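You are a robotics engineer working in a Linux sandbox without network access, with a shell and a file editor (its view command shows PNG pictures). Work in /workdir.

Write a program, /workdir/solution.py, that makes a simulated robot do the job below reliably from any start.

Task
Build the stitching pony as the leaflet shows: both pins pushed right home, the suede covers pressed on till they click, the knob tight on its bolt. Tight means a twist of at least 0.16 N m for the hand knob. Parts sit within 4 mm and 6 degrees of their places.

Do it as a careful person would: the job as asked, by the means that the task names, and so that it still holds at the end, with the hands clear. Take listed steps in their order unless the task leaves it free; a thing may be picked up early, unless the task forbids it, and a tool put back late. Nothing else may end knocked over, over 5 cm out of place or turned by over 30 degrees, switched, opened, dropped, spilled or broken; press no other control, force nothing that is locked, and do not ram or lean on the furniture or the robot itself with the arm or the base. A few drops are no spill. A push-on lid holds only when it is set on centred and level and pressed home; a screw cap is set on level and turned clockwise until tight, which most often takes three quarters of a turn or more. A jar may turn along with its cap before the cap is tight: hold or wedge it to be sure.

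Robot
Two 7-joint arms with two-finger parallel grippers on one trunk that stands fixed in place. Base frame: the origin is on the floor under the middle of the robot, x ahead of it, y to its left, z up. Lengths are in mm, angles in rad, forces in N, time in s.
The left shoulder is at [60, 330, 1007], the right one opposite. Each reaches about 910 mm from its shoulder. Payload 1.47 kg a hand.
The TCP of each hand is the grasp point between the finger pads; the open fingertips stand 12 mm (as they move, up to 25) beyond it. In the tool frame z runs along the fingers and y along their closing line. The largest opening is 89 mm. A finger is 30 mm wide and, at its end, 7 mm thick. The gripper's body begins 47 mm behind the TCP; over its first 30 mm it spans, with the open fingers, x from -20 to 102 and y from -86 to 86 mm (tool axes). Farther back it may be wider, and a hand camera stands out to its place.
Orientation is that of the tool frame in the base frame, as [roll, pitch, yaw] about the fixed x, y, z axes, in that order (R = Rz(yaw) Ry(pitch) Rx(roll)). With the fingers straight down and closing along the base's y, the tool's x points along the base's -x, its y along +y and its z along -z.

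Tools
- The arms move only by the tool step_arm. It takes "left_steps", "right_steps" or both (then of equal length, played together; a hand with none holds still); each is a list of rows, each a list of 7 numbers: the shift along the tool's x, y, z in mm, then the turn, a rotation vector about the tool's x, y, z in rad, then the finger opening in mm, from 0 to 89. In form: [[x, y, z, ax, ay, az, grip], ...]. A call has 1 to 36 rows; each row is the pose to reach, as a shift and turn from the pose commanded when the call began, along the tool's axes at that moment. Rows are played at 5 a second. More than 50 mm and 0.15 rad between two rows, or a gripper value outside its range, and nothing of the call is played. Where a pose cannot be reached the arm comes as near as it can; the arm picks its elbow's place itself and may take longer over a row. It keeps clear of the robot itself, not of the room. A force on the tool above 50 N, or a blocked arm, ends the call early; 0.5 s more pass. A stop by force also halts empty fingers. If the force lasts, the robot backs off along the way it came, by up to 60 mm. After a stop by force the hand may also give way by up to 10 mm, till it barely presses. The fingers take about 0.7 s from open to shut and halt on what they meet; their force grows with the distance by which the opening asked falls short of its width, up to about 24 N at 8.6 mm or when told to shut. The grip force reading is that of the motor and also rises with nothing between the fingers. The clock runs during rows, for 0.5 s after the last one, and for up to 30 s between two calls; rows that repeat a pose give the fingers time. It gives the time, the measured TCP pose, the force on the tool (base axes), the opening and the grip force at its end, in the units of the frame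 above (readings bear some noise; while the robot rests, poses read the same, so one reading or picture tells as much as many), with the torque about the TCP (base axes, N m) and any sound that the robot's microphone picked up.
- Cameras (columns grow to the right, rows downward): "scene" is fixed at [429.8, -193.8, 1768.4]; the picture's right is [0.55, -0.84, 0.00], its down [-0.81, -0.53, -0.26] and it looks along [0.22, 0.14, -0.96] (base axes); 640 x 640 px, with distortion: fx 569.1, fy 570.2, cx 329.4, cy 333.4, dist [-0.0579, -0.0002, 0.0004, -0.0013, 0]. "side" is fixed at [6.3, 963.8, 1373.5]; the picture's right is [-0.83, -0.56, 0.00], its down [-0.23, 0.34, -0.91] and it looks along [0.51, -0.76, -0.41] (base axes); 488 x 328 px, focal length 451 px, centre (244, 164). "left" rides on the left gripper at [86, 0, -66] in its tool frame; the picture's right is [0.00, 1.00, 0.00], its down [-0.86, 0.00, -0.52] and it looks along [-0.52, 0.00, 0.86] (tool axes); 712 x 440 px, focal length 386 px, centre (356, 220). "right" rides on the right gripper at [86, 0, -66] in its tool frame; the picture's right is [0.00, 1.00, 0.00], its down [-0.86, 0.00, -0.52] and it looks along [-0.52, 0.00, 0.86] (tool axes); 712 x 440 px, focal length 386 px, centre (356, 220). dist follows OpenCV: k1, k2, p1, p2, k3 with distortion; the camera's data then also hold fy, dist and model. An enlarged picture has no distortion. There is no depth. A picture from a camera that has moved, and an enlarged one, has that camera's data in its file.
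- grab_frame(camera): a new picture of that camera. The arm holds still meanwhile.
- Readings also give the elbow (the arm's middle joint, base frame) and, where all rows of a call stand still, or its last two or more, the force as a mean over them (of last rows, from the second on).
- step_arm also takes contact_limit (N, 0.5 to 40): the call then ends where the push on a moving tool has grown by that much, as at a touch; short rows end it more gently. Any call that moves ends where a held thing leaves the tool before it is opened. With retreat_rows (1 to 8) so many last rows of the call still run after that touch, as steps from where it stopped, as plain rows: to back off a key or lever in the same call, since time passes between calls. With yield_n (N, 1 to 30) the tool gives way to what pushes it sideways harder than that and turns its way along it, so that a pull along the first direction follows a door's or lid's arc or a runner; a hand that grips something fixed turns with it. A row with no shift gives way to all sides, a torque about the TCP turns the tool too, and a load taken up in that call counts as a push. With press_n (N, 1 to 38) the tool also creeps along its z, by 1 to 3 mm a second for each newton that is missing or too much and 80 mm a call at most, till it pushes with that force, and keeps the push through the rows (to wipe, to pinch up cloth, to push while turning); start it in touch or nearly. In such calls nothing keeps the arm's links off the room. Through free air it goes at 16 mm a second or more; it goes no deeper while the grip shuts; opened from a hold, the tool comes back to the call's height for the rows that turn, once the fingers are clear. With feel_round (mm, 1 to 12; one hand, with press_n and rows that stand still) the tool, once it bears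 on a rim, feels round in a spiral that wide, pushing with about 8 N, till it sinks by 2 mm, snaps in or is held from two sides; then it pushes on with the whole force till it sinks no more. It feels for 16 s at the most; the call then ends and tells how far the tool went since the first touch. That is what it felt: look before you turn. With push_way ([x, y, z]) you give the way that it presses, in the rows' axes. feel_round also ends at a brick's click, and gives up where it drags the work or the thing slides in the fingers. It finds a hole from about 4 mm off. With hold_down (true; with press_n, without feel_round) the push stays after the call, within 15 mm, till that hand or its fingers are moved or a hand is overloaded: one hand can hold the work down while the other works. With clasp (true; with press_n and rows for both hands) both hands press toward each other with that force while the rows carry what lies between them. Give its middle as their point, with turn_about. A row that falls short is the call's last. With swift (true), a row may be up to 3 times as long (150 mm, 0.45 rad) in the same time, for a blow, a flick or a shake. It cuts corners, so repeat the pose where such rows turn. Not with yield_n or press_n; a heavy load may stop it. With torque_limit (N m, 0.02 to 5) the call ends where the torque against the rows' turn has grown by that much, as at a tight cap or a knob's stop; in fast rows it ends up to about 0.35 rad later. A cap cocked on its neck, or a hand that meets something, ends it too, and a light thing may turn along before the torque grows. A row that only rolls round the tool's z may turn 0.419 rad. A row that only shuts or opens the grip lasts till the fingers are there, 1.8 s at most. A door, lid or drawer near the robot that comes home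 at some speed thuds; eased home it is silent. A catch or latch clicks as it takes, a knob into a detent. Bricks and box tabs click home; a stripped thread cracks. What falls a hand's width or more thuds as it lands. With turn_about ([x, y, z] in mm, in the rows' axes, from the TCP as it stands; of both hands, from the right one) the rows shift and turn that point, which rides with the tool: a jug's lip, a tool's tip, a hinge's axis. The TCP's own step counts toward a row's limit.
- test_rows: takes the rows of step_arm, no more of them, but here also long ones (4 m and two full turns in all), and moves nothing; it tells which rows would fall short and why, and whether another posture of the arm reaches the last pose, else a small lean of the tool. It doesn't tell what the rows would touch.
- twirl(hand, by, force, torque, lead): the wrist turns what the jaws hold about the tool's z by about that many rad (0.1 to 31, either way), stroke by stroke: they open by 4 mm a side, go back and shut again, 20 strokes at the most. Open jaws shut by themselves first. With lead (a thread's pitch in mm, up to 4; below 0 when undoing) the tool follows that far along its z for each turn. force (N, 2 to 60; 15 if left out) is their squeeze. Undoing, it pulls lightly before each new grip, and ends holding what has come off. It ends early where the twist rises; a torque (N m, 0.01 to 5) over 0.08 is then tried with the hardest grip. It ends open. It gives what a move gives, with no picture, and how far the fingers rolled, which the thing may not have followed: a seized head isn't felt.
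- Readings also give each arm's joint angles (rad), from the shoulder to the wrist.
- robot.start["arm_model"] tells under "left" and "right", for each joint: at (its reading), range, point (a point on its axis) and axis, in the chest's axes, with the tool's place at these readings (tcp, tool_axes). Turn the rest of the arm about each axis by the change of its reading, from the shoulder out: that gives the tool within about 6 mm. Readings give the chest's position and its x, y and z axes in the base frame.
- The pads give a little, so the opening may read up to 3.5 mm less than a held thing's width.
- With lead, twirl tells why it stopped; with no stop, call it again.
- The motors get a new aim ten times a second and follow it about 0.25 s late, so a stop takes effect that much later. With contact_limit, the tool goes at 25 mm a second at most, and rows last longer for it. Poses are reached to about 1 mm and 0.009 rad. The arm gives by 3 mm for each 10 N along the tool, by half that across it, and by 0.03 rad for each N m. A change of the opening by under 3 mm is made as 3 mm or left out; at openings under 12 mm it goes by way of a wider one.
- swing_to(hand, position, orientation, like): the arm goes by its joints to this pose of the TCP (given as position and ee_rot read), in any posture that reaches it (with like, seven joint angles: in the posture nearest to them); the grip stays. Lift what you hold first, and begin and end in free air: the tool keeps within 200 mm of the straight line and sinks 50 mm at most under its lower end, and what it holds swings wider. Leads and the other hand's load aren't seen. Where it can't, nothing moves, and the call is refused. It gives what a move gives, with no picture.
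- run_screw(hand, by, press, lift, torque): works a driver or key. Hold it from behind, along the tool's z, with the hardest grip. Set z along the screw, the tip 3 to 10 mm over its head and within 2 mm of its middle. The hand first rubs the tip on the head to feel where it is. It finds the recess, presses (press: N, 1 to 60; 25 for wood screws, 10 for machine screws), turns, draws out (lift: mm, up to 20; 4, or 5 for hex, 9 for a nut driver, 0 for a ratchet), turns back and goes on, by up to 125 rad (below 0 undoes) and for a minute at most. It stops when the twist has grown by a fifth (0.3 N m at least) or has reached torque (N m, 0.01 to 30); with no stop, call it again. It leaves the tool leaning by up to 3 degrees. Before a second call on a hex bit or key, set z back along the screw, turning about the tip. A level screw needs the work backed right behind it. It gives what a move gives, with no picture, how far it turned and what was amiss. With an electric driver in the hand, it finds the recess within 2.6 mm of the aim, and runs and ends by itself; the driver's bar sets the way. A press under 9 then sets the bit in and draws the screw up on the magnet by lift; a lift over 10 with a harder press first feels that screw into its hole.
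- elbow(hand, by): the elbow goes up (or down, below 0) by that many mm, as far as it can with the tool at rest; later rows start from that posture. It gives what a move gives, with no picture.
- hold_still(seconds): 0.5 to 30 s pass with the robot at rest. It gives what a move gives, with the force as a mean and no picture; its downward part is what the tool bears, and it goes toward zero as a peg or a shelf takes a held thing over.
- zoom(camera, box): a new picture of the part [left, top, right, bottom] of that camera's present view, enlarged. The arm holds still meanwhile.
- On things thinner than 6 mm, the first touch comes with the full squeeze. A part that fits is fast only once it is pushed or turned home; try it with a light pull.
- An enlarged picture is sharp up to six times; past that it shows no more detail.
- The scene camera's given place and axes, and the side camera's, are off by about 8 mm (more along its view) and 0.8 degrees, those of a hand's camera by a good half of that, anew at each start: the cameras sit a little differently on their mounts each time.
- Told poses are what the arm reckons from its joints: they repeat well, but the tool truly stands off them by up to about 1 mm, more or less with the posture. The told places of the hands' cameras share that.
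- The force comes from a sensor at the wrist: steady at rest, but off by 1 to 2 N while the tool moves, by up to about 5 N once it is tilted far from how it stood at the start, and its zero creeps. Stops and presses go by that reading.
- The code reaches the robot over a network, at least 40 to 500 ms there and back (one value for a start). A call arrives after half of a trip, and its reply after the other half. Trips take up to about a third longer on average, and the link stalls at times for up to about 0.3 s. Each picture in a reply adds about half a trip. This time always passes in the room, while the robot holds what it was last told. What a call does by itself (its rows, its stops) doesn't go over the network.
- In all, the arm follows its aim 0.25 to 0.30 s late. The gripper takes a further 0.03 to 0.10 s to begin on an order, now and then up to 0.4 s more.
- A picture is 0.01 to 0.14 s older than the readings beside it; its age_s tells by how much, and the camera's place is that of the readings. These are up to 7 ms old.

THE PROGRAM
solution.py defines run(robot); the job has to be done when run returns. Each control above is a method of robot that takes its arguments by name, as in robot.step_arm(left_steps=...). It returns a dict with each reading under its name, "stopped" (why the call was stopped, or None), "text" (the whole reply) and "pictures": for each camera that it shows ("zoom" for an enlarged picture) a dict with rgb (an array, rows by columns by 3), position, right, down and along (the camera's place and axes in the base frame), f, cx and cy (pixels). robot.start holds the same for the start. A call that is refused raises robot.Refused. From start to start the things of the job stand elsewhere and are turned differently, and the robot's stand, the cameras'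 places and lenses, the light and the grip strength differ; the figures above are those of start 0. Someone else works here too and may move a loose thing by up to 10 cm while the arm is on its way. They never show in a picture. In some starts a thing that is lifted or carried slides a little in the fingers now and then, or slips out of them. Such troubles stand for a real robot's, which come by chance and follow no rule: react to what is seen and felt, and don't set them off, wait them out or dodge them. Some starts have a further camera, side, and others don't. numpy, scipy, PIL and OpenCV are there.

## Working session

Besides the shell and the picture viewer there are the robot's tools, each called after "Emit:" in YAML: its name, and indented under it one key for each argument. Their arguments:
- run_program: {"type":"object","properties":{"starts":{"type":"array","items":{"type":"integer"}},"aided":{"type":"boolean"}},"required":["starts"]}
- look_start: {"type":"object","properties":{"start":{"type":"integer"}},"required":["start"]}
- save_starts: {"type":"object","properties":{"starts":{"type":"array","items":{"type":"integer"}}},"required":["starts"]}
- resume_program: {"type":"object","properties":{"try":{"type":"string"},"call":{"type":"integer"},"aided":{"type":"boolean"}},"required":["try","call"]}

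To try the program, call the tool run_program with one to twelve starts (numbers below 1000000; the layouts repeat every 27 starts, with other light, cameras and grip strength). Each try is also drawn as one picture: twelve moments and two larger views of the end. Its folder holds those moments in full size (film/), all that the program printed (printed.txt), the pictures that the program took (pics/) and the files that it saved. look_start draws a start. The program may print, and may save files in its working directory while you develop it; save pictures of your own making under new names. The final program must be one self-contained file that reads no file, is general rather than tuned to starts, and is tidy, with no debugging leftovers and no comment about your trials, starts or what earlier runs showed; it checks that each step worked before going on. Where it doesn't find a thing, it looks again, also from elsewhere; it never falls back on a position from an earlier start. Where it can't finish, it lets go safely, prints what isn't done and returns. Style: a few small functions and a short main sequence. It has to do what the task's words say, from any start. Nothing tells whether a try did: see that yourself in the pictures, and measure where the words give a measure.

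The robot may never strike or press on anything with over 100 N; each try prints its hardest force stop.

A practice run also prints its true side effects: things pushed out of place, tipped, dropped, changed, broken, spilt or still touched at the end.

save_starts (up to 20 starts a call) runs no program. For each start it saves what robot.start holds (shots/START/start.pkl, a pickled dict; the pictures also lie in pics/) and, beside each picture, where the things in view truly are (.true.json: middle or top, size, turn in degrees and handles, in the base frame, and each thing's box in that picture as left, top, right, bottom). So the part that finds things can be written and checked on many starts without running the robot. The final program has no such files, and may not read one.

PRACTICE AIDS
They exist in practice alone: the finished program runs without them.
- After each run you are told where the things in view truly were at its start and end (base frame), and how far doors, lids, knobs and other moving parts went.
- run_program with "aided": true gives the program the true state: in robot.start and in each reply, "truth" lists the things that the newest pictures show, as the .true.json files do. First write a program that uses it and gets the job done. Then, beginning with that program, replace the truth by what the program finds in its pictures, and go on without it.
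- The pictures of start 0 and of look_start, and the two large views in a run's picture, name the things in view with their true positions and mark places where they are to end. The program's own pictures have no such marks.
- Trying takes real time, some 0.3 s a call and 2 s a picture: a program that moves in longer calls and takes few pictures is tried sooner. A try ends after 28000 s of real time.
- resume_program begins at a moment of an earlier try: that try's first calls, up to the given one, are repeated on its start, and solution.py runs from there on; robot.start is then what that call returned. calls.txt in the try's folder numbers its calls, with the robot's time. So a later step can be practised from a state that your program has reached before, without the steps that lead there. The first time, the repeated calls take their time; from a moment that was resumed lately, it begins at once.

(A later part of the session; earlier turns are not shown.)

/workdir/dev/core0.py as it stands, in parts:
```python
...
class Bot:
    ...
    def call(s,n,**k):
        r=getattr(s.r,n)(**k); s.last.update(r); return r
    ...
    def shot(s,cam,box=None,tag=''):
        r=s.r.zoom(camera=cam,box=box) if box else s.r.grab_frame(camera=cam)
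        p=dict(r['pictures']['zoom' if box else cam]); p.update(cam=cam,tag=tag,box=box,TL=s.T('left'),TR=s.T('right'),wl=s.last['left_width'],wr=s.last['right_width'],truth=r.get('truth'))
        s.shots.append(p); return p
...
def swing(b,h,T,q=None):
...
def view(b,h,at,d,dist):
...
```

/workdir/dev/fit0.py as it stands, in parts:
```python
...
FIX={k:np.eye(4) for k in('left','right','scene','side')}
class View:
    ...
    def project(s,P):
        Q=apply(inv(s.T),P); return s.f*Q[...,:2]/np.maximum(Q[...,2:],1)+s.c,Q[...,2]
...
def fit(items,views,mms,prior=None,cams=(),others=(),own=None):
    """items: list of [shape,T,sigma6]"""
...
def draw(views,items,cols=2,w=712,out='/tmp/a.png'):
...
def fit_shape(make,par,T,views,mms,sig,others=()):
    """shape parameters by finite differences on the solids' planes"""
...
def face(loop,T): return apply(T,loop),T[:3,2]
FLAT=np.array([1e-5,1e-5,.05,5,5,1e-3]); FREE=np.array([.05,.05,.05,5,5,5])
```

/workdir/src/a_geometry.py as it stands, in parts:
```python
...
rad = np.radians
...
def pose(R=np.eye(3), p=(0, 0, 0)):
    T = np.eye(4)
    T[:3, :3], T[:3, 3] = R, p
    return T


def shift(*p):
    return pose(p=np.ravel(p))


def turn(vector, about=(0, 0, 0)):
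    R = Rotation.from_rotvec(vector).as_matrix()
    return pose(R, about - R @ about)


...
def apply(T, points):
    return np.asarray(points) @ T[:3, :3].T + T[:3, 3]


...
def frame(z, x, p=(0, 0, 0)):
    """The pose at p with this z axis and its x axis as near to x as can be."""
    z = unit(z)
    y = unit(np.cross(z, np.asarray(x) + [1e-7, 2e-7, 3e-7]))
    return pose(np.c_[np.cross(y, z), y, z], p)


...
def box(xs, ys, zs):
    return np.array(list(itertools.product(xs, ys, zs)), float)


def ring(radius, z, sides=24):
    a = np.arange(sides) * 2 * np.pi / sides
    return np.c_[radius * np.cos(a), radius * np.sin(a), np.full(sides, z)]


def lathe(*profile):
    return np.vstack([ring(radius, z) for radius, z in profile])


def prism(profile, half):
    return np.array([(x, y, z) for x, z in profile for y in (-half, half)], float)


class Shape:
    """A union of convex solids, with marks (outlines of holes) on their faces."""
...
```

View /tmp/a.png

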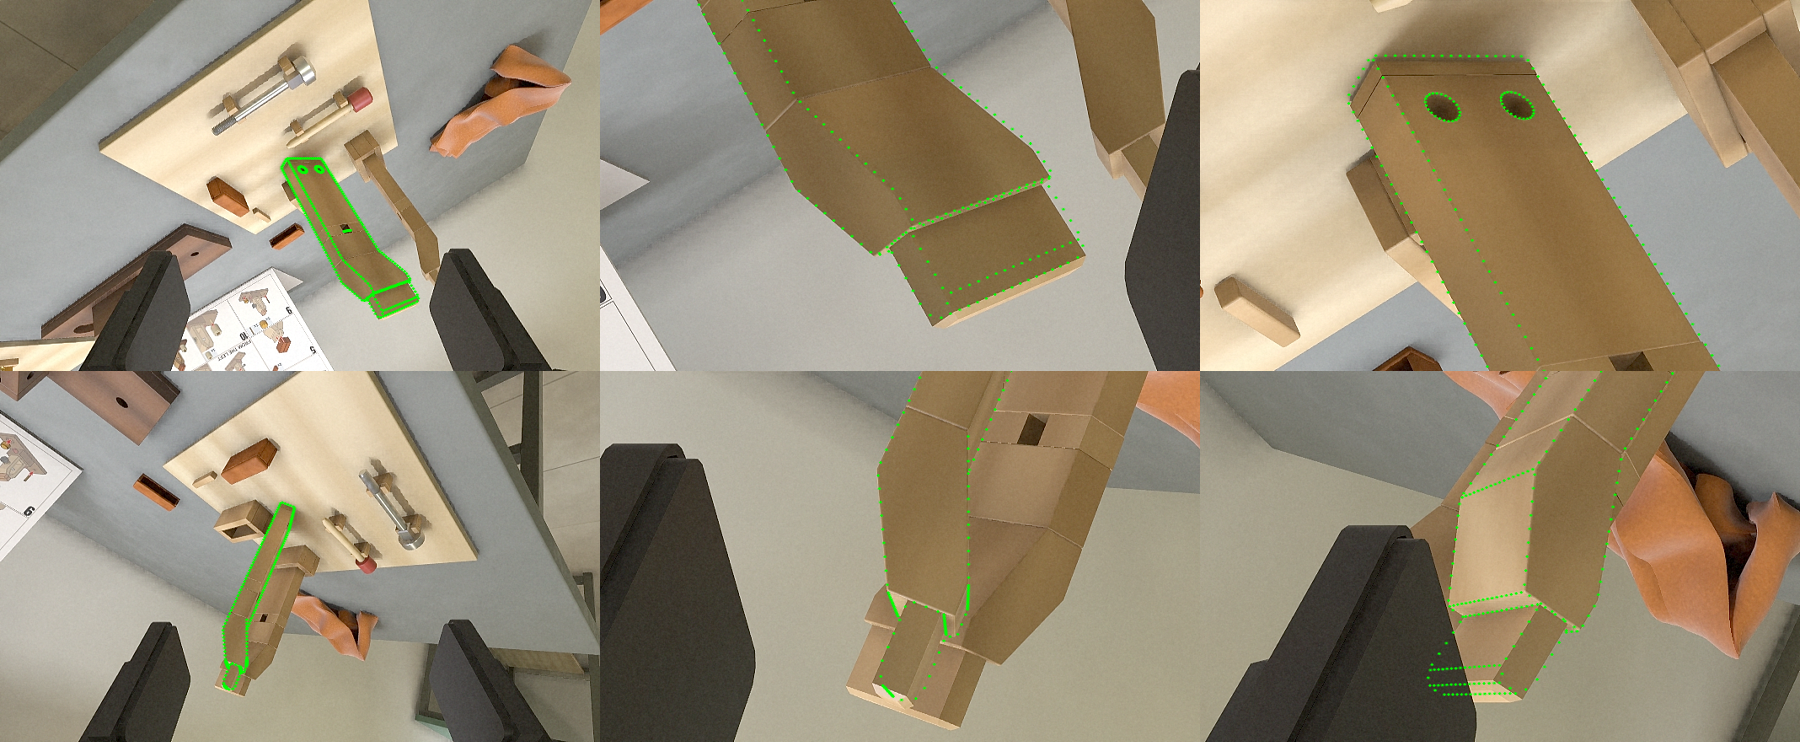

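```bash
cd /workdir; cat > /tmp/m2.py <<'EOF'
exec(open('/workdir/dev/fit0.py').read())
S=pickle.load(open('/workdir/runs/005_start17/shots.pkl','rb')); FIX.update(pickle.load(open('/tmp/fix17.pkl','rb')))
def jaw(h=7.5,w=25,z1=125,xa=22.5,za=152,xb=7.5,zb=170,zc=140,tx=15,th=4.5,tw=22,top=190,ch=3,hz=17,hy=12,hr=5,sz=105,sh=6,sw=6,cx=2,b=1.5,cy=0):
    return Shape([np.r_[box((-h,h),(-w,w),(4,z1)),box((-h+b,h-b),(-w+b,w-b),(0,))],prism([(-h,z1),(h,z1),(xa,za),(xa,zb),(xb,zb),(-h,zc)],w),
       np.r_[box((tx-th,tx+th),(-tw,tw),(zb,top-ch)),box((tx-th+cx,tx+th-cx),(-tw+cy,tw-cy),(top,))]],
      [face(ring(hr,0),frame(s*X,Y,[s*h,k*hy,hz])) for s in(1,-1) for k in(1,-1)]+[face(np.array([[-sw,-sh,0],[sw,-sh,0],[sw,sh,0],[-sw,sh,0.]]),frame(s*X,Y,[s*h,0,sz])) for s in(1,-1)])
V=[View(p) for p in S if p['tag'] in('jawtop','jawlow','lboard')]
par=dict(h=7.8,w=25,z1=130,xa=22,za=163,xb=6,zb=170,zc=146,tx=14.5,th=4.5,tw=22,top=190.5,hz=17,hy=12,hr=5,sz=105,sh=5.5,sw=5.5,ch=2,cx=2,b=1.5,cy=1)
T=shift(700,238.4,749)@turn(Z*rad(125.2))
it=[[jaw(**par),T,FLAT]]
F2=FLAT.copy(); F2[5]=2
for k in range(3):
    par,T=fit_shape(jaw,par,it[0][1],V,[3,2] if k==0 else [1,1],F2); it=[[jaw(**par),T,F2]]
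    fit(it,V,[1],own=np.array([.002]*3+[.5]*3))
draw([V[i] for i in (1,4,5,6,7,10)],it,3,600)
EOF
time python3 /tmp/m2.py
cat > /tmp/m3.py <<'EOF'
exec(open('/workdir/dev/fit0.py').read())
S=pickle.load(open('/workdir/runs/005_start17/shots.pkl','rb')); FIX.update(pickle.load(open('/tmp/fix17.pkl','rb')))
out=[]
def go(tags,make,par,T,sig,mms=(3,2,1.5,1,.7,.7),show=(0,1)):
    V=[View(p) for p in S if p['tag'] in tags]; it=[[make(**par),T,sig]]; fit(it,V,[4,3,2])
    print(tags); par,T=fit_shape(make,par,it[0][1],V,mms,sig)
    draw([V[i] for i in show],[[make(**par),T]],2,440,'/tmp/b.png'); out.append(cv2.imread('/tmp/b.png'))
UP=np.array([1e-5,1e-5,1e-5,5,5,1])
go(['spacer'],lambda a,b,h,hz,hy,hr,c:Shape([np.r_[box((-a,a),(-b,b),(4,h)),box((-a+c,a-c),(-b+c,b-c),(0,))]],[face(ring(hr,0),frame(s*X,Y,[s*a,k*hy,hz])) for s in(1,-1) for k in(1,-1)]),dict(a=15,b=25,h=56,hz=25,hy=12,hr=5,c=1.5),shift(812,-106,740)@turn(Z*rad(-56)),FLAT,show=(0,1))
go(['pinR'],lambda R,hl,r,tl,tr:Shape([lathe((R,-hl+1),(R,0),(R-1,-hl)),lathe((r,0),(r,76-tl),(tr,76))],step=1.5),dict(R=9,hl=18,r=4.5,tl=8,tr=2),frame(Y,Z,[590,-383-29,765]),np.array([.05,1e-5,.05,5,5,5]))
go(['bolt'],lambda R,hl,n,nl,r,L:Shape([lathe((R,-hl+1),(R,0),(R-1,-hl)),box((-n,n),(-n,n),(0,nl)),lathe((r,nl),(r,L-1),(r-1,L))],step=1.5),dict(R=11,hl=10,n=5.2,nl=12,r=4,L=86),turn(Z*rad(-4),[567,256,765])@frame(-Y,Z,[567,256+38,765])@turn(Z*.2),np.array([.05,.5,.05,5,5,5]),show=(1,2))
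go(['washer'],lambda R,h,r:Shape([lathe((R,-h),(R,h))],[face(ring(r,0),frame(s*Z,X,[0,0,s*h])) for s in(1,-1)],step=1.5),dict(R=13.5,h=3,r=4.7),frame(Y,Z,[670,-265,762.5]),np.array([.05,1e-5,.05,5,5,5]),show=(0,2))
go(['post'],lambda r,h,c:Shape([lathe((r,20),(r,h-c),(r-c,h))],step=1.5),dict(r=5,h=70,c=1),shift(670,-420,749),UP,show=(1,2))
go(['reel'],lambda R,h,c,cz,r,r2:Shape([lathe((R-c,0),(R,cz),(R,h-cz),(R-c,h))],[face(ring(r,0),shift(0,0,h)),face(ring(r2,0),shift(0,0,h))],step=1.5),dict(R=18.5,h=45.5,c=2,cz=4,r=5.6,r2=9),shift(745,-428,749),UP)
go(['wax'],lambda R,h,c,cz:Shape([lathe((R-.5,0),(R,1),(R,h-cz),(R-c,h))],step=1.5),dict(R=18,h=26,c=2,cz=2),shift(762,-361,749),UP)
go(['knob'],lambda R,h,hr,hh,lr,lc,r:Shape([lathe((hr,0),(hr,hh)),lathe((R,hh),(R,h))]+[ring2+[lc*np.cos(a),lc*np.sin(a),0] for ring2 in [lathe((lr,hh),(lr,h))] for a in np.arange(6)*np.pi/3],[face(ring(r,0),shift(0,0,h))],step=1.5),dict(R=15.5,h=27,hr=10,hh=11,lr=4,lc=14,r=4.2),shift(667,-365,749)@turn(Z*rad(173+30)),np.array([1e-5,1e-5,.5,5,5,1]),show=(0,2))
cov=lambda a,b,h,ia,ib:Shape([box((-a,a),(-b,b),(0,h))],[face(np.array([[-ia,-ib,0],[ia,-ib,0],[ia,ib,0],[-ia,ib,0.]]),frame(-Z,X))],step=1.5)
go(['coverS'],cov,dict(a=7.5,b=27.5,h=25,ia=4.5,ib=23),shift(654,155,749)@turn(Z*rad(-94)),FLAT)
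go(['coverL'],cov,dict(a=7.5,b=27.5,h=25,ia=4.5,ib=23),frame(X,Z,[852-12.5,129,747.5]),FREE)
cv2.imwrite('/tmp/b.png',np.vstack([np.hstack(out[i:i+2]) for i in range(0,10,2)]))
EOF
time python3 /tmp/m3.py
```

```text
{'h': 7.98, 'w': 24.86, 'z1': 130.82, 'xa': 22.38, 'za': 164.77, 'xb': 5.55, 'zb': 170.65, 'zc': 146.45, 'tx': 15.14, 'th': 4.38, 'tw': 24.49, 'top': 190.49, 'hz': 18.05, 'hy': 12.06, 'hr': 4.69, 'sz': 103.8, 'sh': 0.85, 'sw': 5.22, 'ch': 1.15, 'cx': 1.67, 'b': 1.1, 'cy': 1.07} pos [699.82 238.4  748.88] rot [ -0.    -0.   125.18] res 0.241
{'h': 8.0, 'w': 24.74, 'z1': 131.05, 'xa': 22.7, 'za': 165.61, 'xb': 5.63, 'zb': 170.89, 'zc': 146.7, 'tx': 15.04, 'th': 4.46, 'tw': 24.3, 'top': 190.62, 'hz': 18.23, 'hy': 12.03, 'hr': 4.79, 'sz': 103.56, 'sh': 0.01, 'sw': 5.09, 'ch': 1.06, 'cx': 1.72, 'b': 1.26, 'cy': 0.83} pos [699.88 238.35 748.67] rot [ -0.    -0.   125.03] res 0.146
{'h': 8.01, 'w': 24.72, 'z1': 131.07, 'xa': 22.73, 'za': 165.69, 'xb': 5.66, 'zb': 170.94, 'zc': 146.77, 'tx': 15.02, 'th': 4.5, 'tw': 24.19, 'top': 190.63, 'hz': 18.26, 'hy': 12.04, 'hr': 4.79, 'sz': 103.7, 'sh': 0.06, 'sw': 5.1, 'ch': 1.04, 'cx': 1.75, 'b': 1.33, 'cy': 0.72} pos [699.8  238.33 748.64] rot [ -0.    -0.   125.02] res 0.134
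['spacer']
{'a': 14.98, 'b': 24.95, 'h': 56.2, 'hz': 25.05, 'hy': 12.04, 'hr': 4.74, 'c': 0.63} pos [ 813.09 -105.53  740.  ] rot [ -0.    -0.   -55.94] res 0.071
['pinR']
{'R': 8.96, 'hl': 19.91, 'r': 4.01, 'tl': 7.64, 'tr': 1.8} pos [ 590.43 -409.12  763.37] rot [-69.98 -69.53 -69.28] res 0.13
['bolt']
{'R': 10.97, 'hl': 9.93, 'n': 5.07, 'nl': 11.83, 'r': 4.01, 'L': 84.39} pos [570.12 293.21 765.82] rot [ 65.72 -71.39  66.29] res 0.134
['washer']
{'R': 13.9, 'h': 2.72, 'r': 4.6} pos [ 670.34 -263.88  763.56] rot [-71.41 -70.72 -68.61] res 0.129
['post']
{'r': 4.99, 'h': 70.21, 'c': 0.58} pos [ 670.3  -418.79  747.49] rot [ 0. -0.  0.] res 0.116
['reel']
{'R': 18.62, 'h': 46.08, 'c': 1.78, 'cz': 2.71, 'r': 5.42, 'r2': 9.28} pos [ 745.28 -426.44  748.73] rot [ 0. -0. -0.] res 0.212
['wax']
{'R': 17.82, 'h': 26.7, 'c': 1.9, 'cz': 2.01} pos [ 761.92 -359.43  749.  ] rot [0. 0. 0.] res 0.178
['knob']
{'R': 15.72, 'h': 27.52, 'hr': 9.48, 'hh': 10.05, 'lr': 4.44, 'lc': 11.78, 'r': 4.21} pos [ 667.25 -363.33  748.51] rot [  -0.     -0.   -157.85] res 0.209
['coverS']
{'a': 7.28, 'b': 27.32, 'h': 23.71, 'ia': 4.5, 'ib': 23.0} pos [655.64 156.39 749.  ] rot [  0.     0.   -94.27] res 0.158
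['coverL']
{'a': 7.08, 'b': 27.01, 'h': 23.51, 'ia': 4.52, 'ib': 24.33} pos [839.21 129.71 749.02] rot [-126.42   -1.38 -126.23] res 0.048
real	0m6.403s
user	0m6.470s
sys	0m0.237s

real	0m19.234s
user	0m32.892s
sys	0m0.215s
```

View /tmp/a.png

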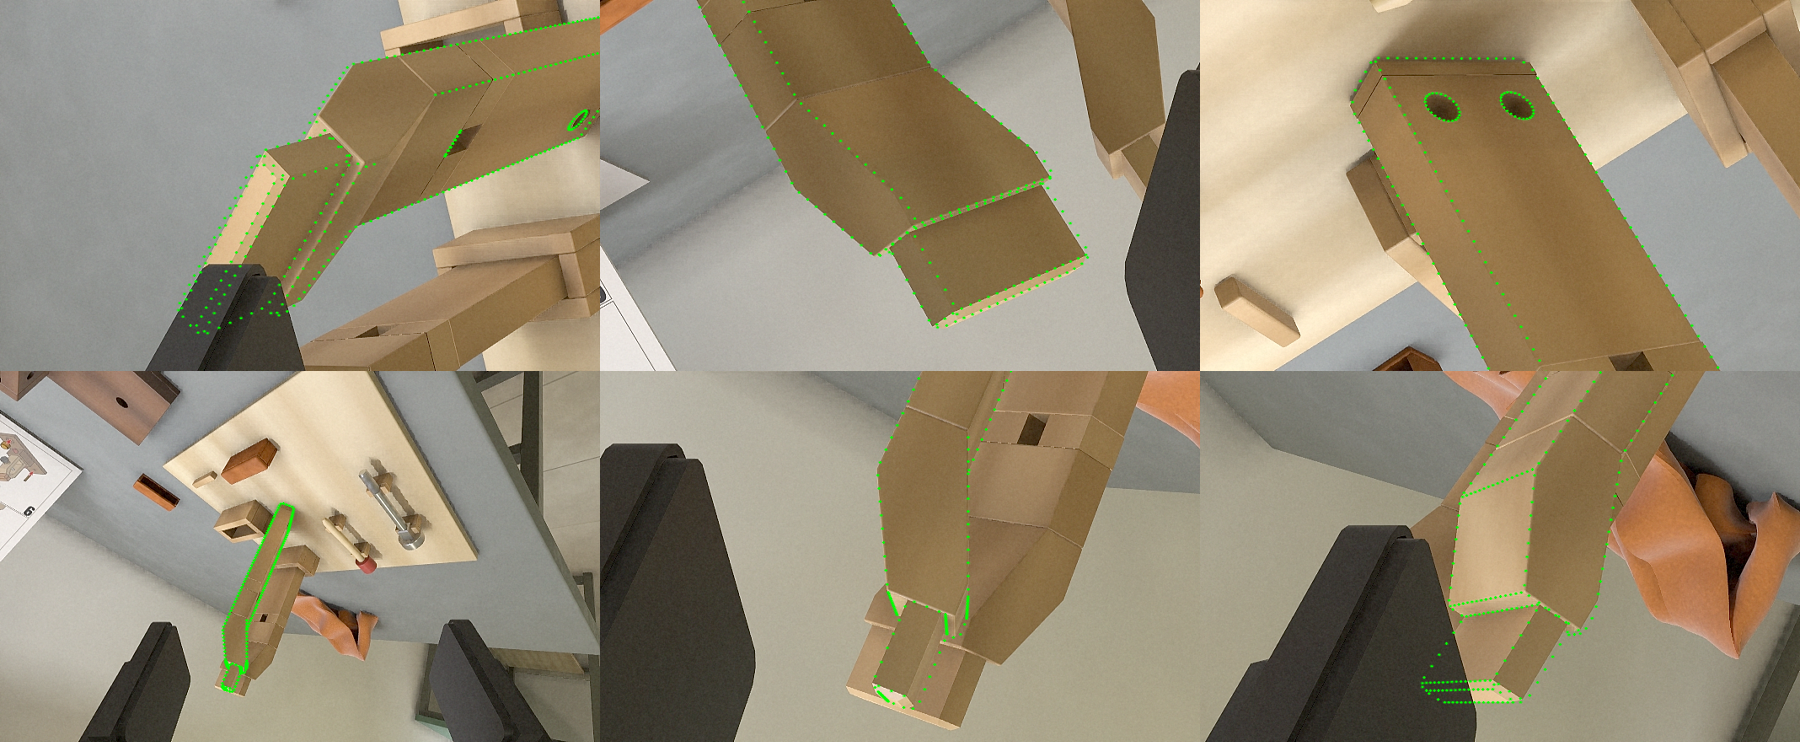

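View /tmp/b.png

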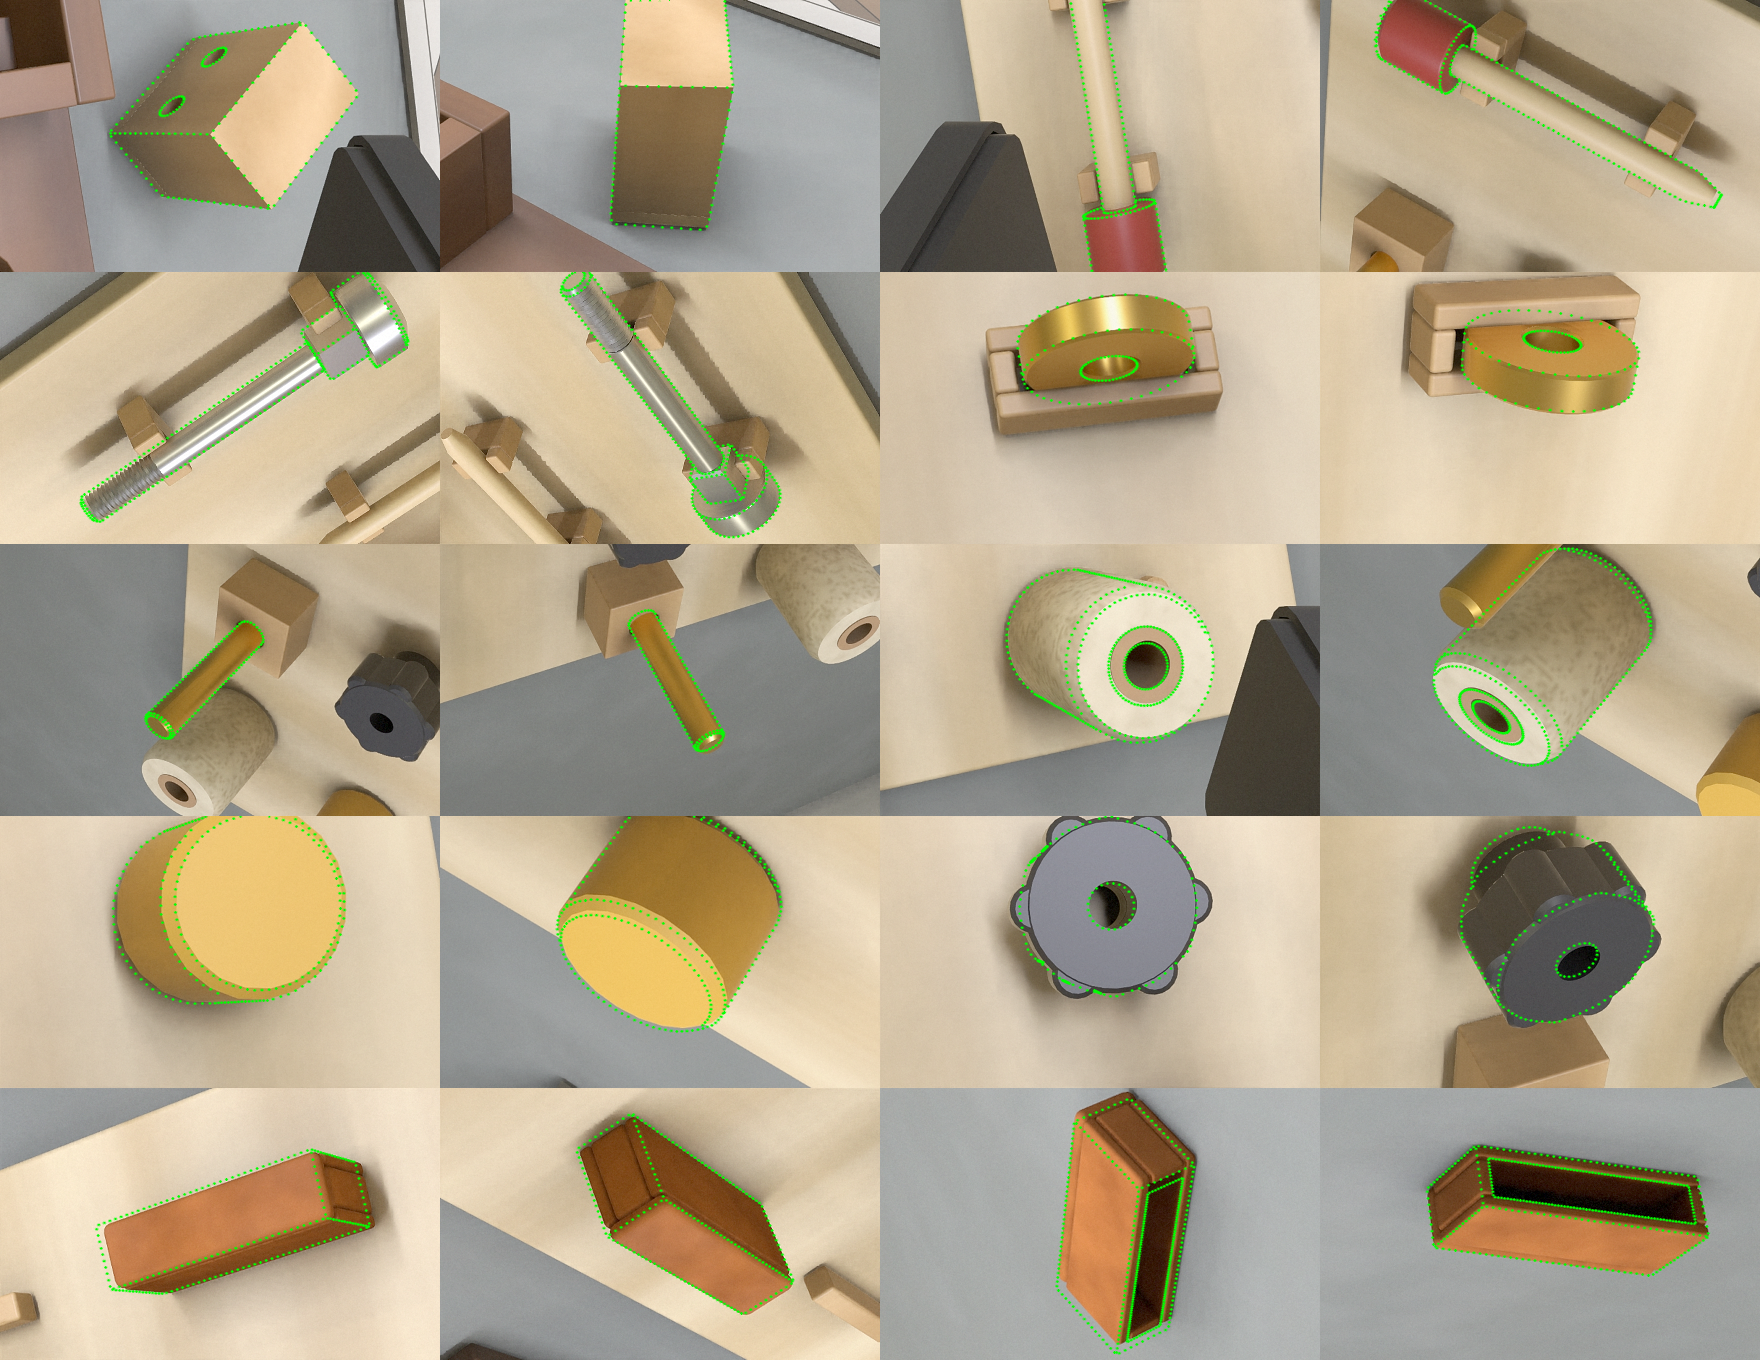

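```bash
cd /workdir; cat >> dev/fit0.py <<'EOF'
def ortho(v,T,us,vs,k=8,grid=5):
    """picture of the plane z=0 of T"""
    U,W=np.meshgrid(np.arange(us[0],us[1],1/k),np.arange(vs[1],vs[0],-1/k)); uv,_=v.project(apply(T,np.stack([U,W,0*U],-1)))
    im=cv2.remap(np.clip(255*(v.rgb/255.)**0.7,0,255).astype(np.uint8),uv.astype(np.float32),None,cv2.INTER_CUBIC)
    for u in range(int(np.ceil(us[0]/grid))*grid,us[1],grid):
        for w in range(int(np.ceil(vs[0]/grid))*grid,vs[1],grid):
            cv2.circle(im,(int((u-us[0])*k),int((vs[1]-w)*k)),1,(0,0,255),-1)
        if u%(2*grid)==0: cv2.putText(im,str(u),(int((u-us[0])*k)-8,12),0,.4,(255,0,255))
    for w in range(int(np.ceil(vs[0]/grid))*grid,vs[1],grid):
        if w%(2*grid)==0: cv2.putText(im,str(w),(0,int((vs[1]-w)*k)+4),0,.4,(255,0,255))
    return im
def hcat(ims):
    h=max(i.shape[0] for i in ims); return np.hstack([np.pad(i,((0,h-i.shape[0]),(0,4),(0,0))) for i in ims])
def vcat(ims):
    h=max(i.shape[1] for i in ims); return np.vstack([np.pad(i,((0,4),(0,h-i.shape[1]),(0,0))) for i in ims])
def save(im,f='/tmp/a.png'): cv2.imwrite(f,im[...,::-1])
EOF
cat > /tmp/m4.py <<'EOF'
exec(open('/workdir/dev/fit0.py').read())
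S=pickle.load(open('/workdir/runs/005_start17/shots.pkl','rb')); FIX.update(pickle.load(open('/tmp/fix17.pkl','rb')))
T=shift(699.8,238.33,748.8)@turn(Z*rad(125.02))
v=lambda i:View(S[i])
save(hcat([ortho(v(40),T@frame(X,Y,[19.5,0,0]),(-30,30),(160,200),6),ortho(v(34),T@frame(X,Y,[19.5,0,0]),(-30,30),(160,200),6),ortho(v(34),T@frame(X,Y,[8,0,0]),(-15,15),(90,130),6),ortho(v(36),T@frame(X,Y,[8,0,0]),(-15,15),(90,130),6),ortho(v(46),T@frame(-Y,X,[0,22,0]),(0,30),(160,200),6),ortho(v(52),T@frame(-Y,X,[0,22,0]),(0,30),(160,200),6)]))
EOF
python3 /tmp/m4.py
```

```text
(no output)
```

View /tmp/a.png

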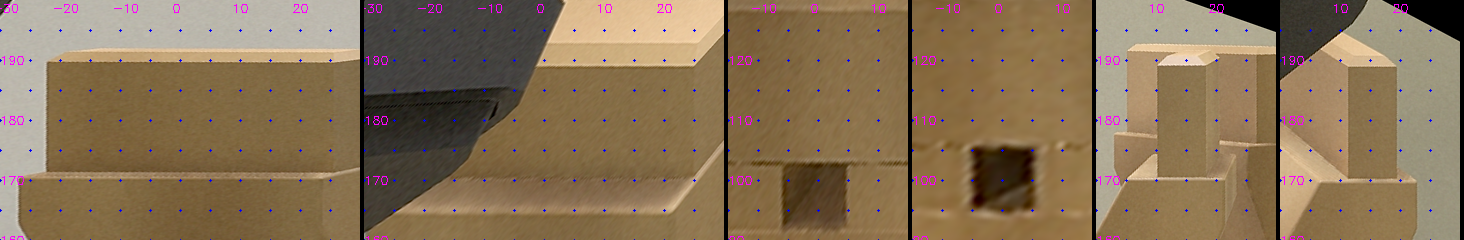

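```bash
cd /workdir
cat > solution.py <<'EOF'
import sys; sys.path.insert(0,'/workdir/dev')
from core0 import *
def run(robot):
    b=Bot(robot)
    swing(b,'right',pose(frame([0,0,-1],[-1,0,0]),[450,-400,1050]))
    TL=pose(frame([0.5,0,-0.87],[-1,0,0]),[560,60,1000])
    swing(b,'left',TL)
    for d,dist,at,ws in ((TL[:3,0]*-1,330,-40,(89,60,30,0)),(-TL[:3,1],330,-40,(89,0)),(TL[:3,0]*-1,450,-120,(89,)),(-TL[:3,1],450,-120,(89,))):
        if view(b,'right',TL[:3,3]+TL[:3,2]*at,d,dist):
            for w in ws:
                b.grip['left']=w; b.call('step_arm',left_steps=[[0,0,0,0,0,0,w]]*5); print(w,b.last['left_width'],b.last['left_finger_force'])
                b.shot('right',[178,110,534,330] if dist<400 else [140,86,572,354],'grip')
    for w in (89,70,50,30,15,0):
        b.grip['left']=w; b.call('step_arm',left_steps=[[0,0,0,0,0,0,w]]*5); b.shot('left',tag='own')
    swing(b,'right',pose(frame([0,0,-1],[-1,0,0]),[350,-400,1050]))
    b.shot('scene',[100,150,300,350],'scene')
    b.grip['left']=89; b.call('step_arm',left_steps=[[0,0,0,0,0,0,89]]*5)
    b.save()
EOF
cat > /tmp/m5.py <<'EOF'
exec(open('/workdir/dev/fit0.py').read())
S=pickle.load(open('/workdir/runs/005_start17/shots.pkl','rb')); FIX.update(pickle.load(open('/tmp/fix17.pkl','rb')))
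v=lambda i:View(S[i])
A=shift(662,240.5,740)@turn(Z*rad(-94)); B=shift(685.3,-338.6,740)@turn(Z*rad(-90))
save(hcat([ortho(v(30),A@shift(0,0,9),(-130,130),(-140,140),3,10),ortho(v(0),B@shift(0,0,9),(-130,130),(-140,140),3,10)]))
EOF
python3 /tmp/m5.py
```

```text
(no output)
```

Emit:
run_program:
  starts: [17]

```text
start 17: the program ran to its end; ended at 33 s after 25 calls; force stops 0; side effects: none; picture: runs/006_start17/film.png
truly, at the start (base frame, mm): pony base middle [715.0, -50.0, 769.0], turned -90.0 degrees; spacer block middle [812.0, -106.0, 768.0], turned -56.0 degrees; pony jaw middle [750.0, 296.0, 844.0], turned -94.0 degrees; red headed pin middle [640.0, 290.0, 765.0], turned 174.0 degrees; pony jaw middle [695.0, 243.0, 844.0], turned 125.0 degrees; red headed pin middle [590.0, -383.0, 765.0], turned 178.0 degrees; carriage bolt middle [567.0, 256.0, 765.0], turned 54.0 degrees; wide washer middle [670.0, -265.0, 763.0], turned -180.0 degrees; reel post middle [670.0, -420.0, 784.0], turned 90.0 degrees; waxed thread reel middle [745.0, -428.0, 772.0], turned -49.0 degrees; round wax cake middle [762.0, -361.0, 762.0], turned 178.0 degrees; suede jaw cover middle [852.0, 129.0, 747.0], turned -179.0 degrees; suede jaw cover middle [654.0, 155.0, 761.0], turned -94.0 degrees; hand knob middle [667.0, -365.0, 762.0], turned 173.0 degrees; jaw board middle [661.0, 240.0, 758.0], turned -94.0 degrees
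truly, at the end (base frame, mm): pony base middle [715.0, -50.0, 769.0], turned -90.0 degrees; spacer block middle [812.0, -106.0, 768.0], turned -56.0 degrees; pony jaw middle [750.0, 296.0, 844.0], turned -94.0 degrees; red headed pin middle [640.0, 290.0, 765.0], turned 174.0 degrees; pony jaw middle [695.0, 243.0, 844.0], turned 125.0 degrees; red headed pin middle [590.0, -383.0, 765.0], turned 178.0 degrees; carriage bolt middle [567.0, 256.0, 765.0], turned 54.0 degrees; wide washer middle [670.0, -265.0, 763.0], turned -180.0 degrees; reel post middle [670.0, -420.0, 784.0], turned 90.0 degrees; waxed thread reel middle [745.0, -428.0, 772.0], turned -49.0 degrees; round wax cake middle [762.0, -361.0, 762.0], turned 178.0 degrees; suede jaw cover middle [852.0, 129.0, 747.0], turned -179.0 degrees; suede jaw cover middle [654.0, 155.0, 761.0], turned -94.0 degrees; hand knob middle [667.0, -365.0, 762.0], turned 173.0 degrees; jaw board middle [661.0, 240.0, 758.0], turned -94.0 degrees
swing right [0.  0.4 0. ] dq 0.03 None 1.6
swing left [0.2 0.2 0.1] dq 0.01 None 3.3
no view [ 540.06864497   60.         1034.68055776] [ 0.86701394 -0.          0.49828388]
swing right [-0.1 -0.4 -0.1] dq 0.01 None 7.0
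89 88.9 0.0
0 0.0 22.1
no view [ 500.2059349    60.         1104.04167328] [ 0.86701394 -0.          0.49828388]
swing right [-0.2 -0.2  0.1] dq 0.02 None 12.5
89 88.9 0.1
swing right [-0.6 -0.1  0.1] dq 0.03 None 30.8
```

View /tmp/a.png

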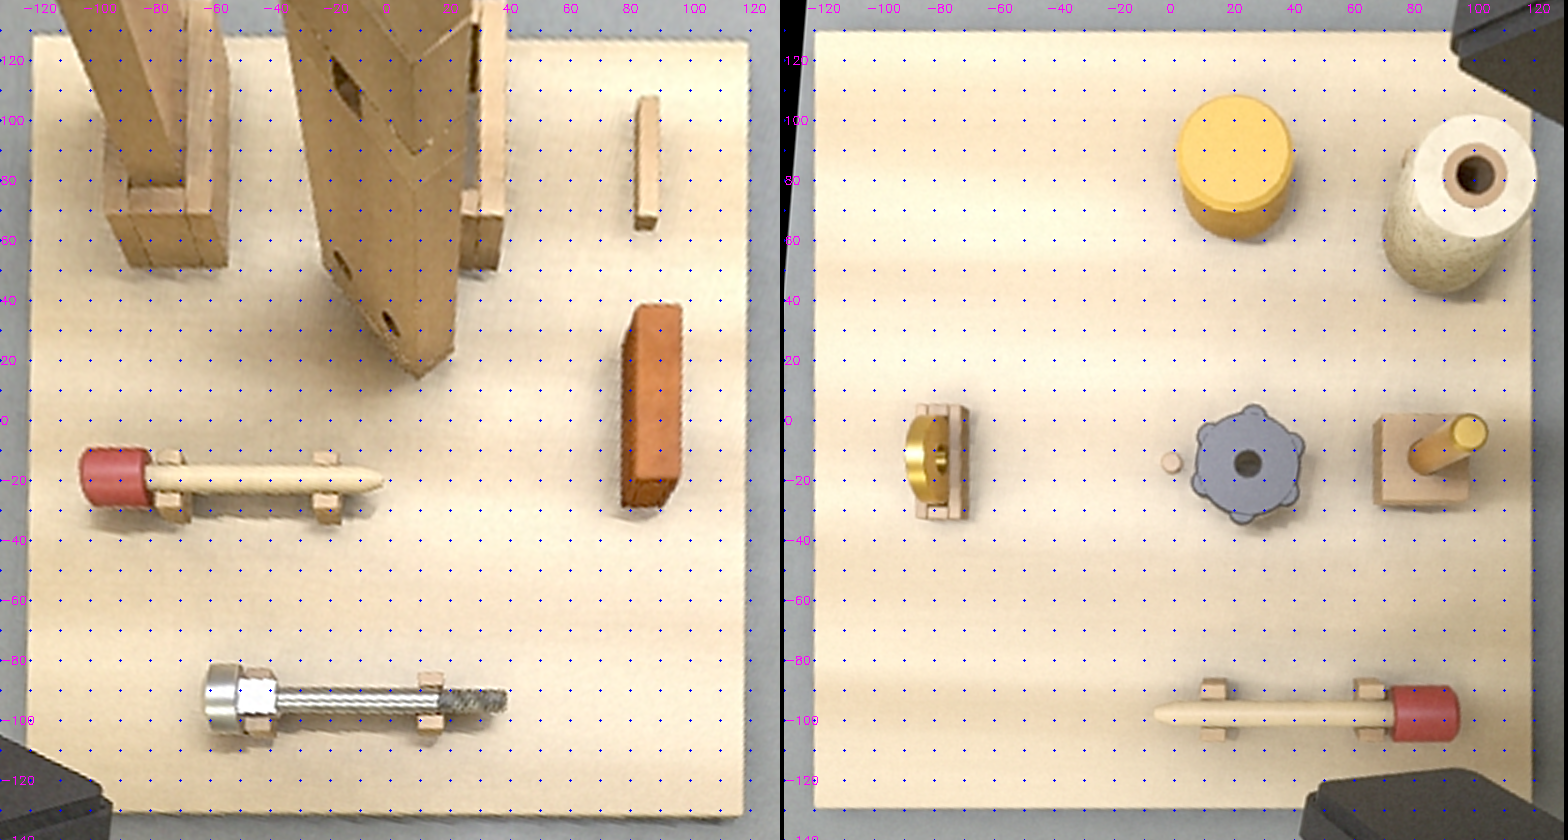

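```bash
cd /workdir; cat > /tmp/m6.py <<'EOF'
exec(open('/workdir/dev/fit0.py').read())
S=pickle.load(open('/workdir/runs/006_start17/shots.pkl','rb')); FIX.update(pickle.load(open('/tmp/fix17.pkl','rb')))
v=lambda i:View(S[i]); T=S[0]['TL']
own=[cv2.resize(np.clip(255*(p['rgb']/255.)**0.6,0,255).astype(np.uint8),None,fx=.6,fy=.6,interpolation=cv2.INTER_AREA) for p in S if p['tag']=='own']
save(vcat([hcat([ortho(v(0),T@frame(-Y,X,[0,-45,0]),(-60,130),(-140,40),3,10),ortho(v(1),T@frame(-Y,X,[0,-5,0]),(-60,130),(-140,40),3,10),ortho(v(2),T@frame(-Y,X,[0,0,0]),(-90,170),(-300,40),1.6,20)]),hcat(own[:3]),hcat(own[3:])]))
EOF
python3 /tmp/m6.py
```

```text
(no output)
```

View /tmp/a.png

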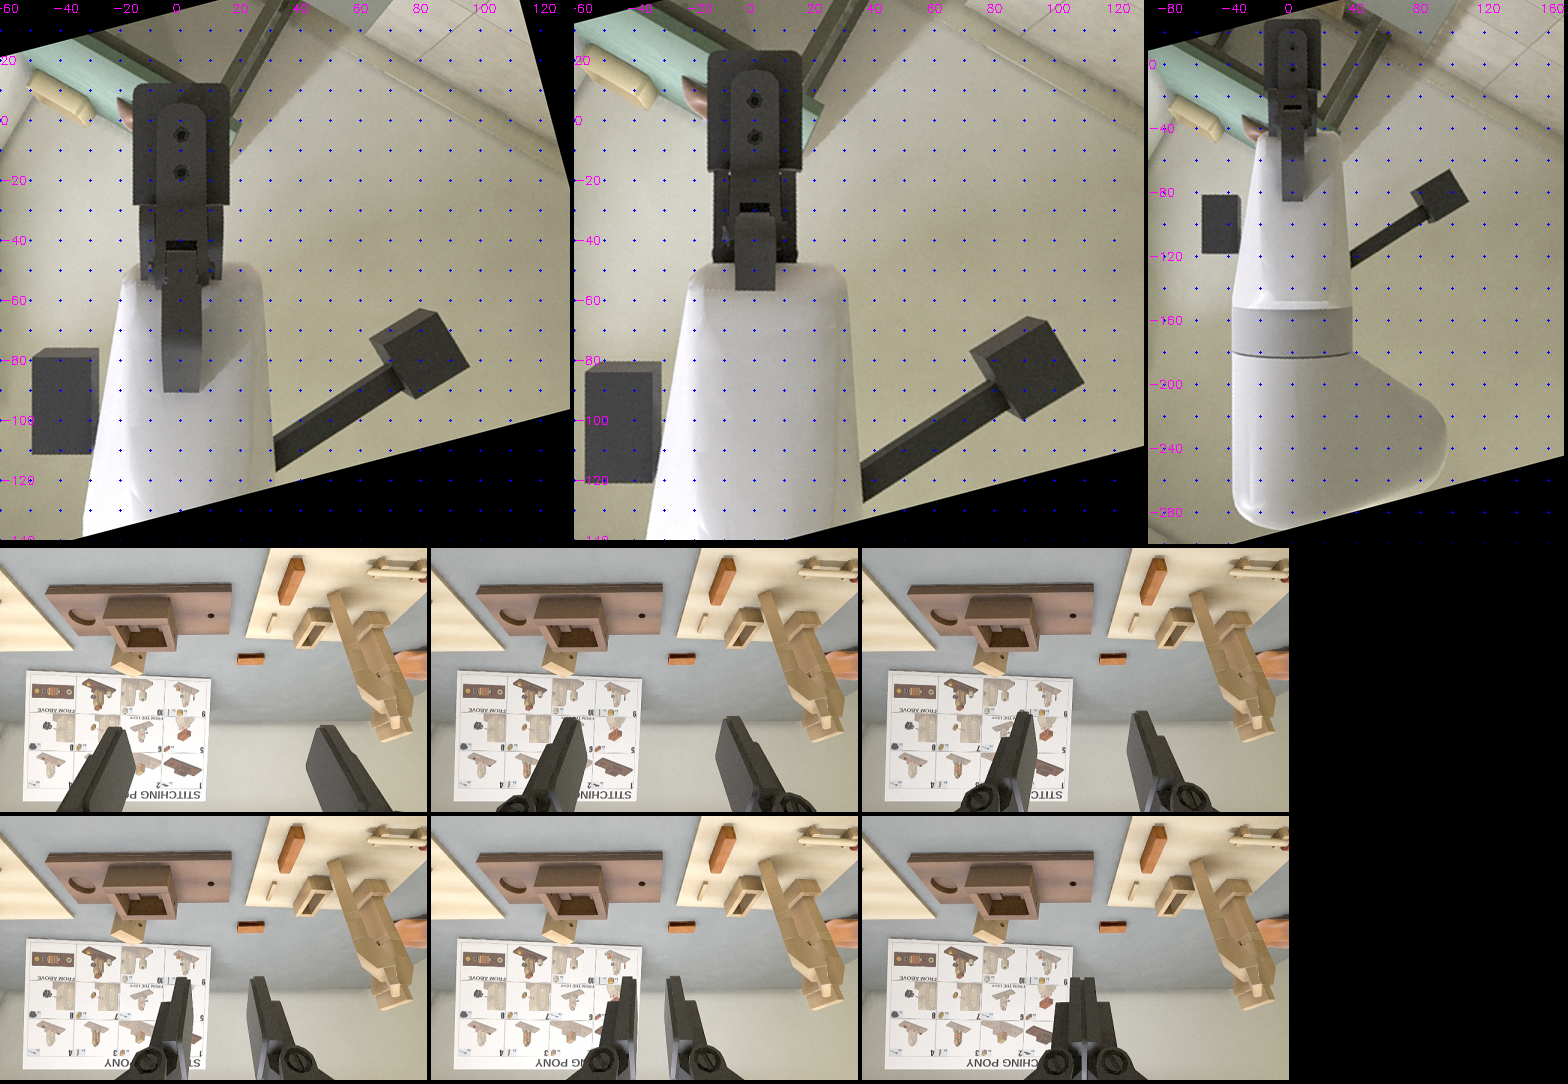

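```bash
cd /workdir
cat > /tmp/m7.py <<'EOF'
exec(open('/workdir/dev/fit0.py').read())
S=pickle.load(open('/workdir/runs/006_start17/shots.pkl','rb')); FIX.update(pickle.load(open('/tmp/fix17.pkl','rb')))
def tip(w): return 55*np.sqrt(1-((w/2-9)/55)**2)-30.04
def rr(h,z0,z1,r,y0,y1):
    a=np.linspace(0,np.pi/2,5); P=[(s*(h-r+r*np.cos(t)),z1-r+r*np.sin(t)) for s in(1,-1) for t in a]+[(h,z0),(-h,z0)]
    return np.array([(x,y,z) for x,z in P for y in(y0,y1)])
def fing(w,h=16,t=0,r=4,th=6,d=0,h2=15,t2=0,k=2):
    T=tip(w); o=[]
    for s in(1,-1):
        o+=[rr(h,T-41,T+t,r,s*(w/2+d+k),s*(w/2+th)),rr(h2,T-40,T+t2,r,s*(w/2+d),s*(w/2+d+k))]
    return Shape(o,step=1.5)
O=[p for p in S if p['tag']=='own']; ims=[]
for p in (O[0],O[2],O[4]):
    v=View(p); v.rgb=np.clip(255*(p['rgb']/255.)**0.7,0,255); draw([v],[[fing(p['wl'],t2=-1),p['TL']]],1,712*3,'/tmp/b.png'); im=cv2.imread('/tmp/b.png')
    u=int(v.project(apply(p['TL'],[0,-p['wl']/2,0]))[0][0]*3); ims.append(im[750:,max(0,u-260):u+200])
    print(p['wl'])
cv2.imwrite('/tmp/a.png',hcat(ims))
EOF
python3 /tmp/m7.py
```

```text
88.9
50.0
14.7
```

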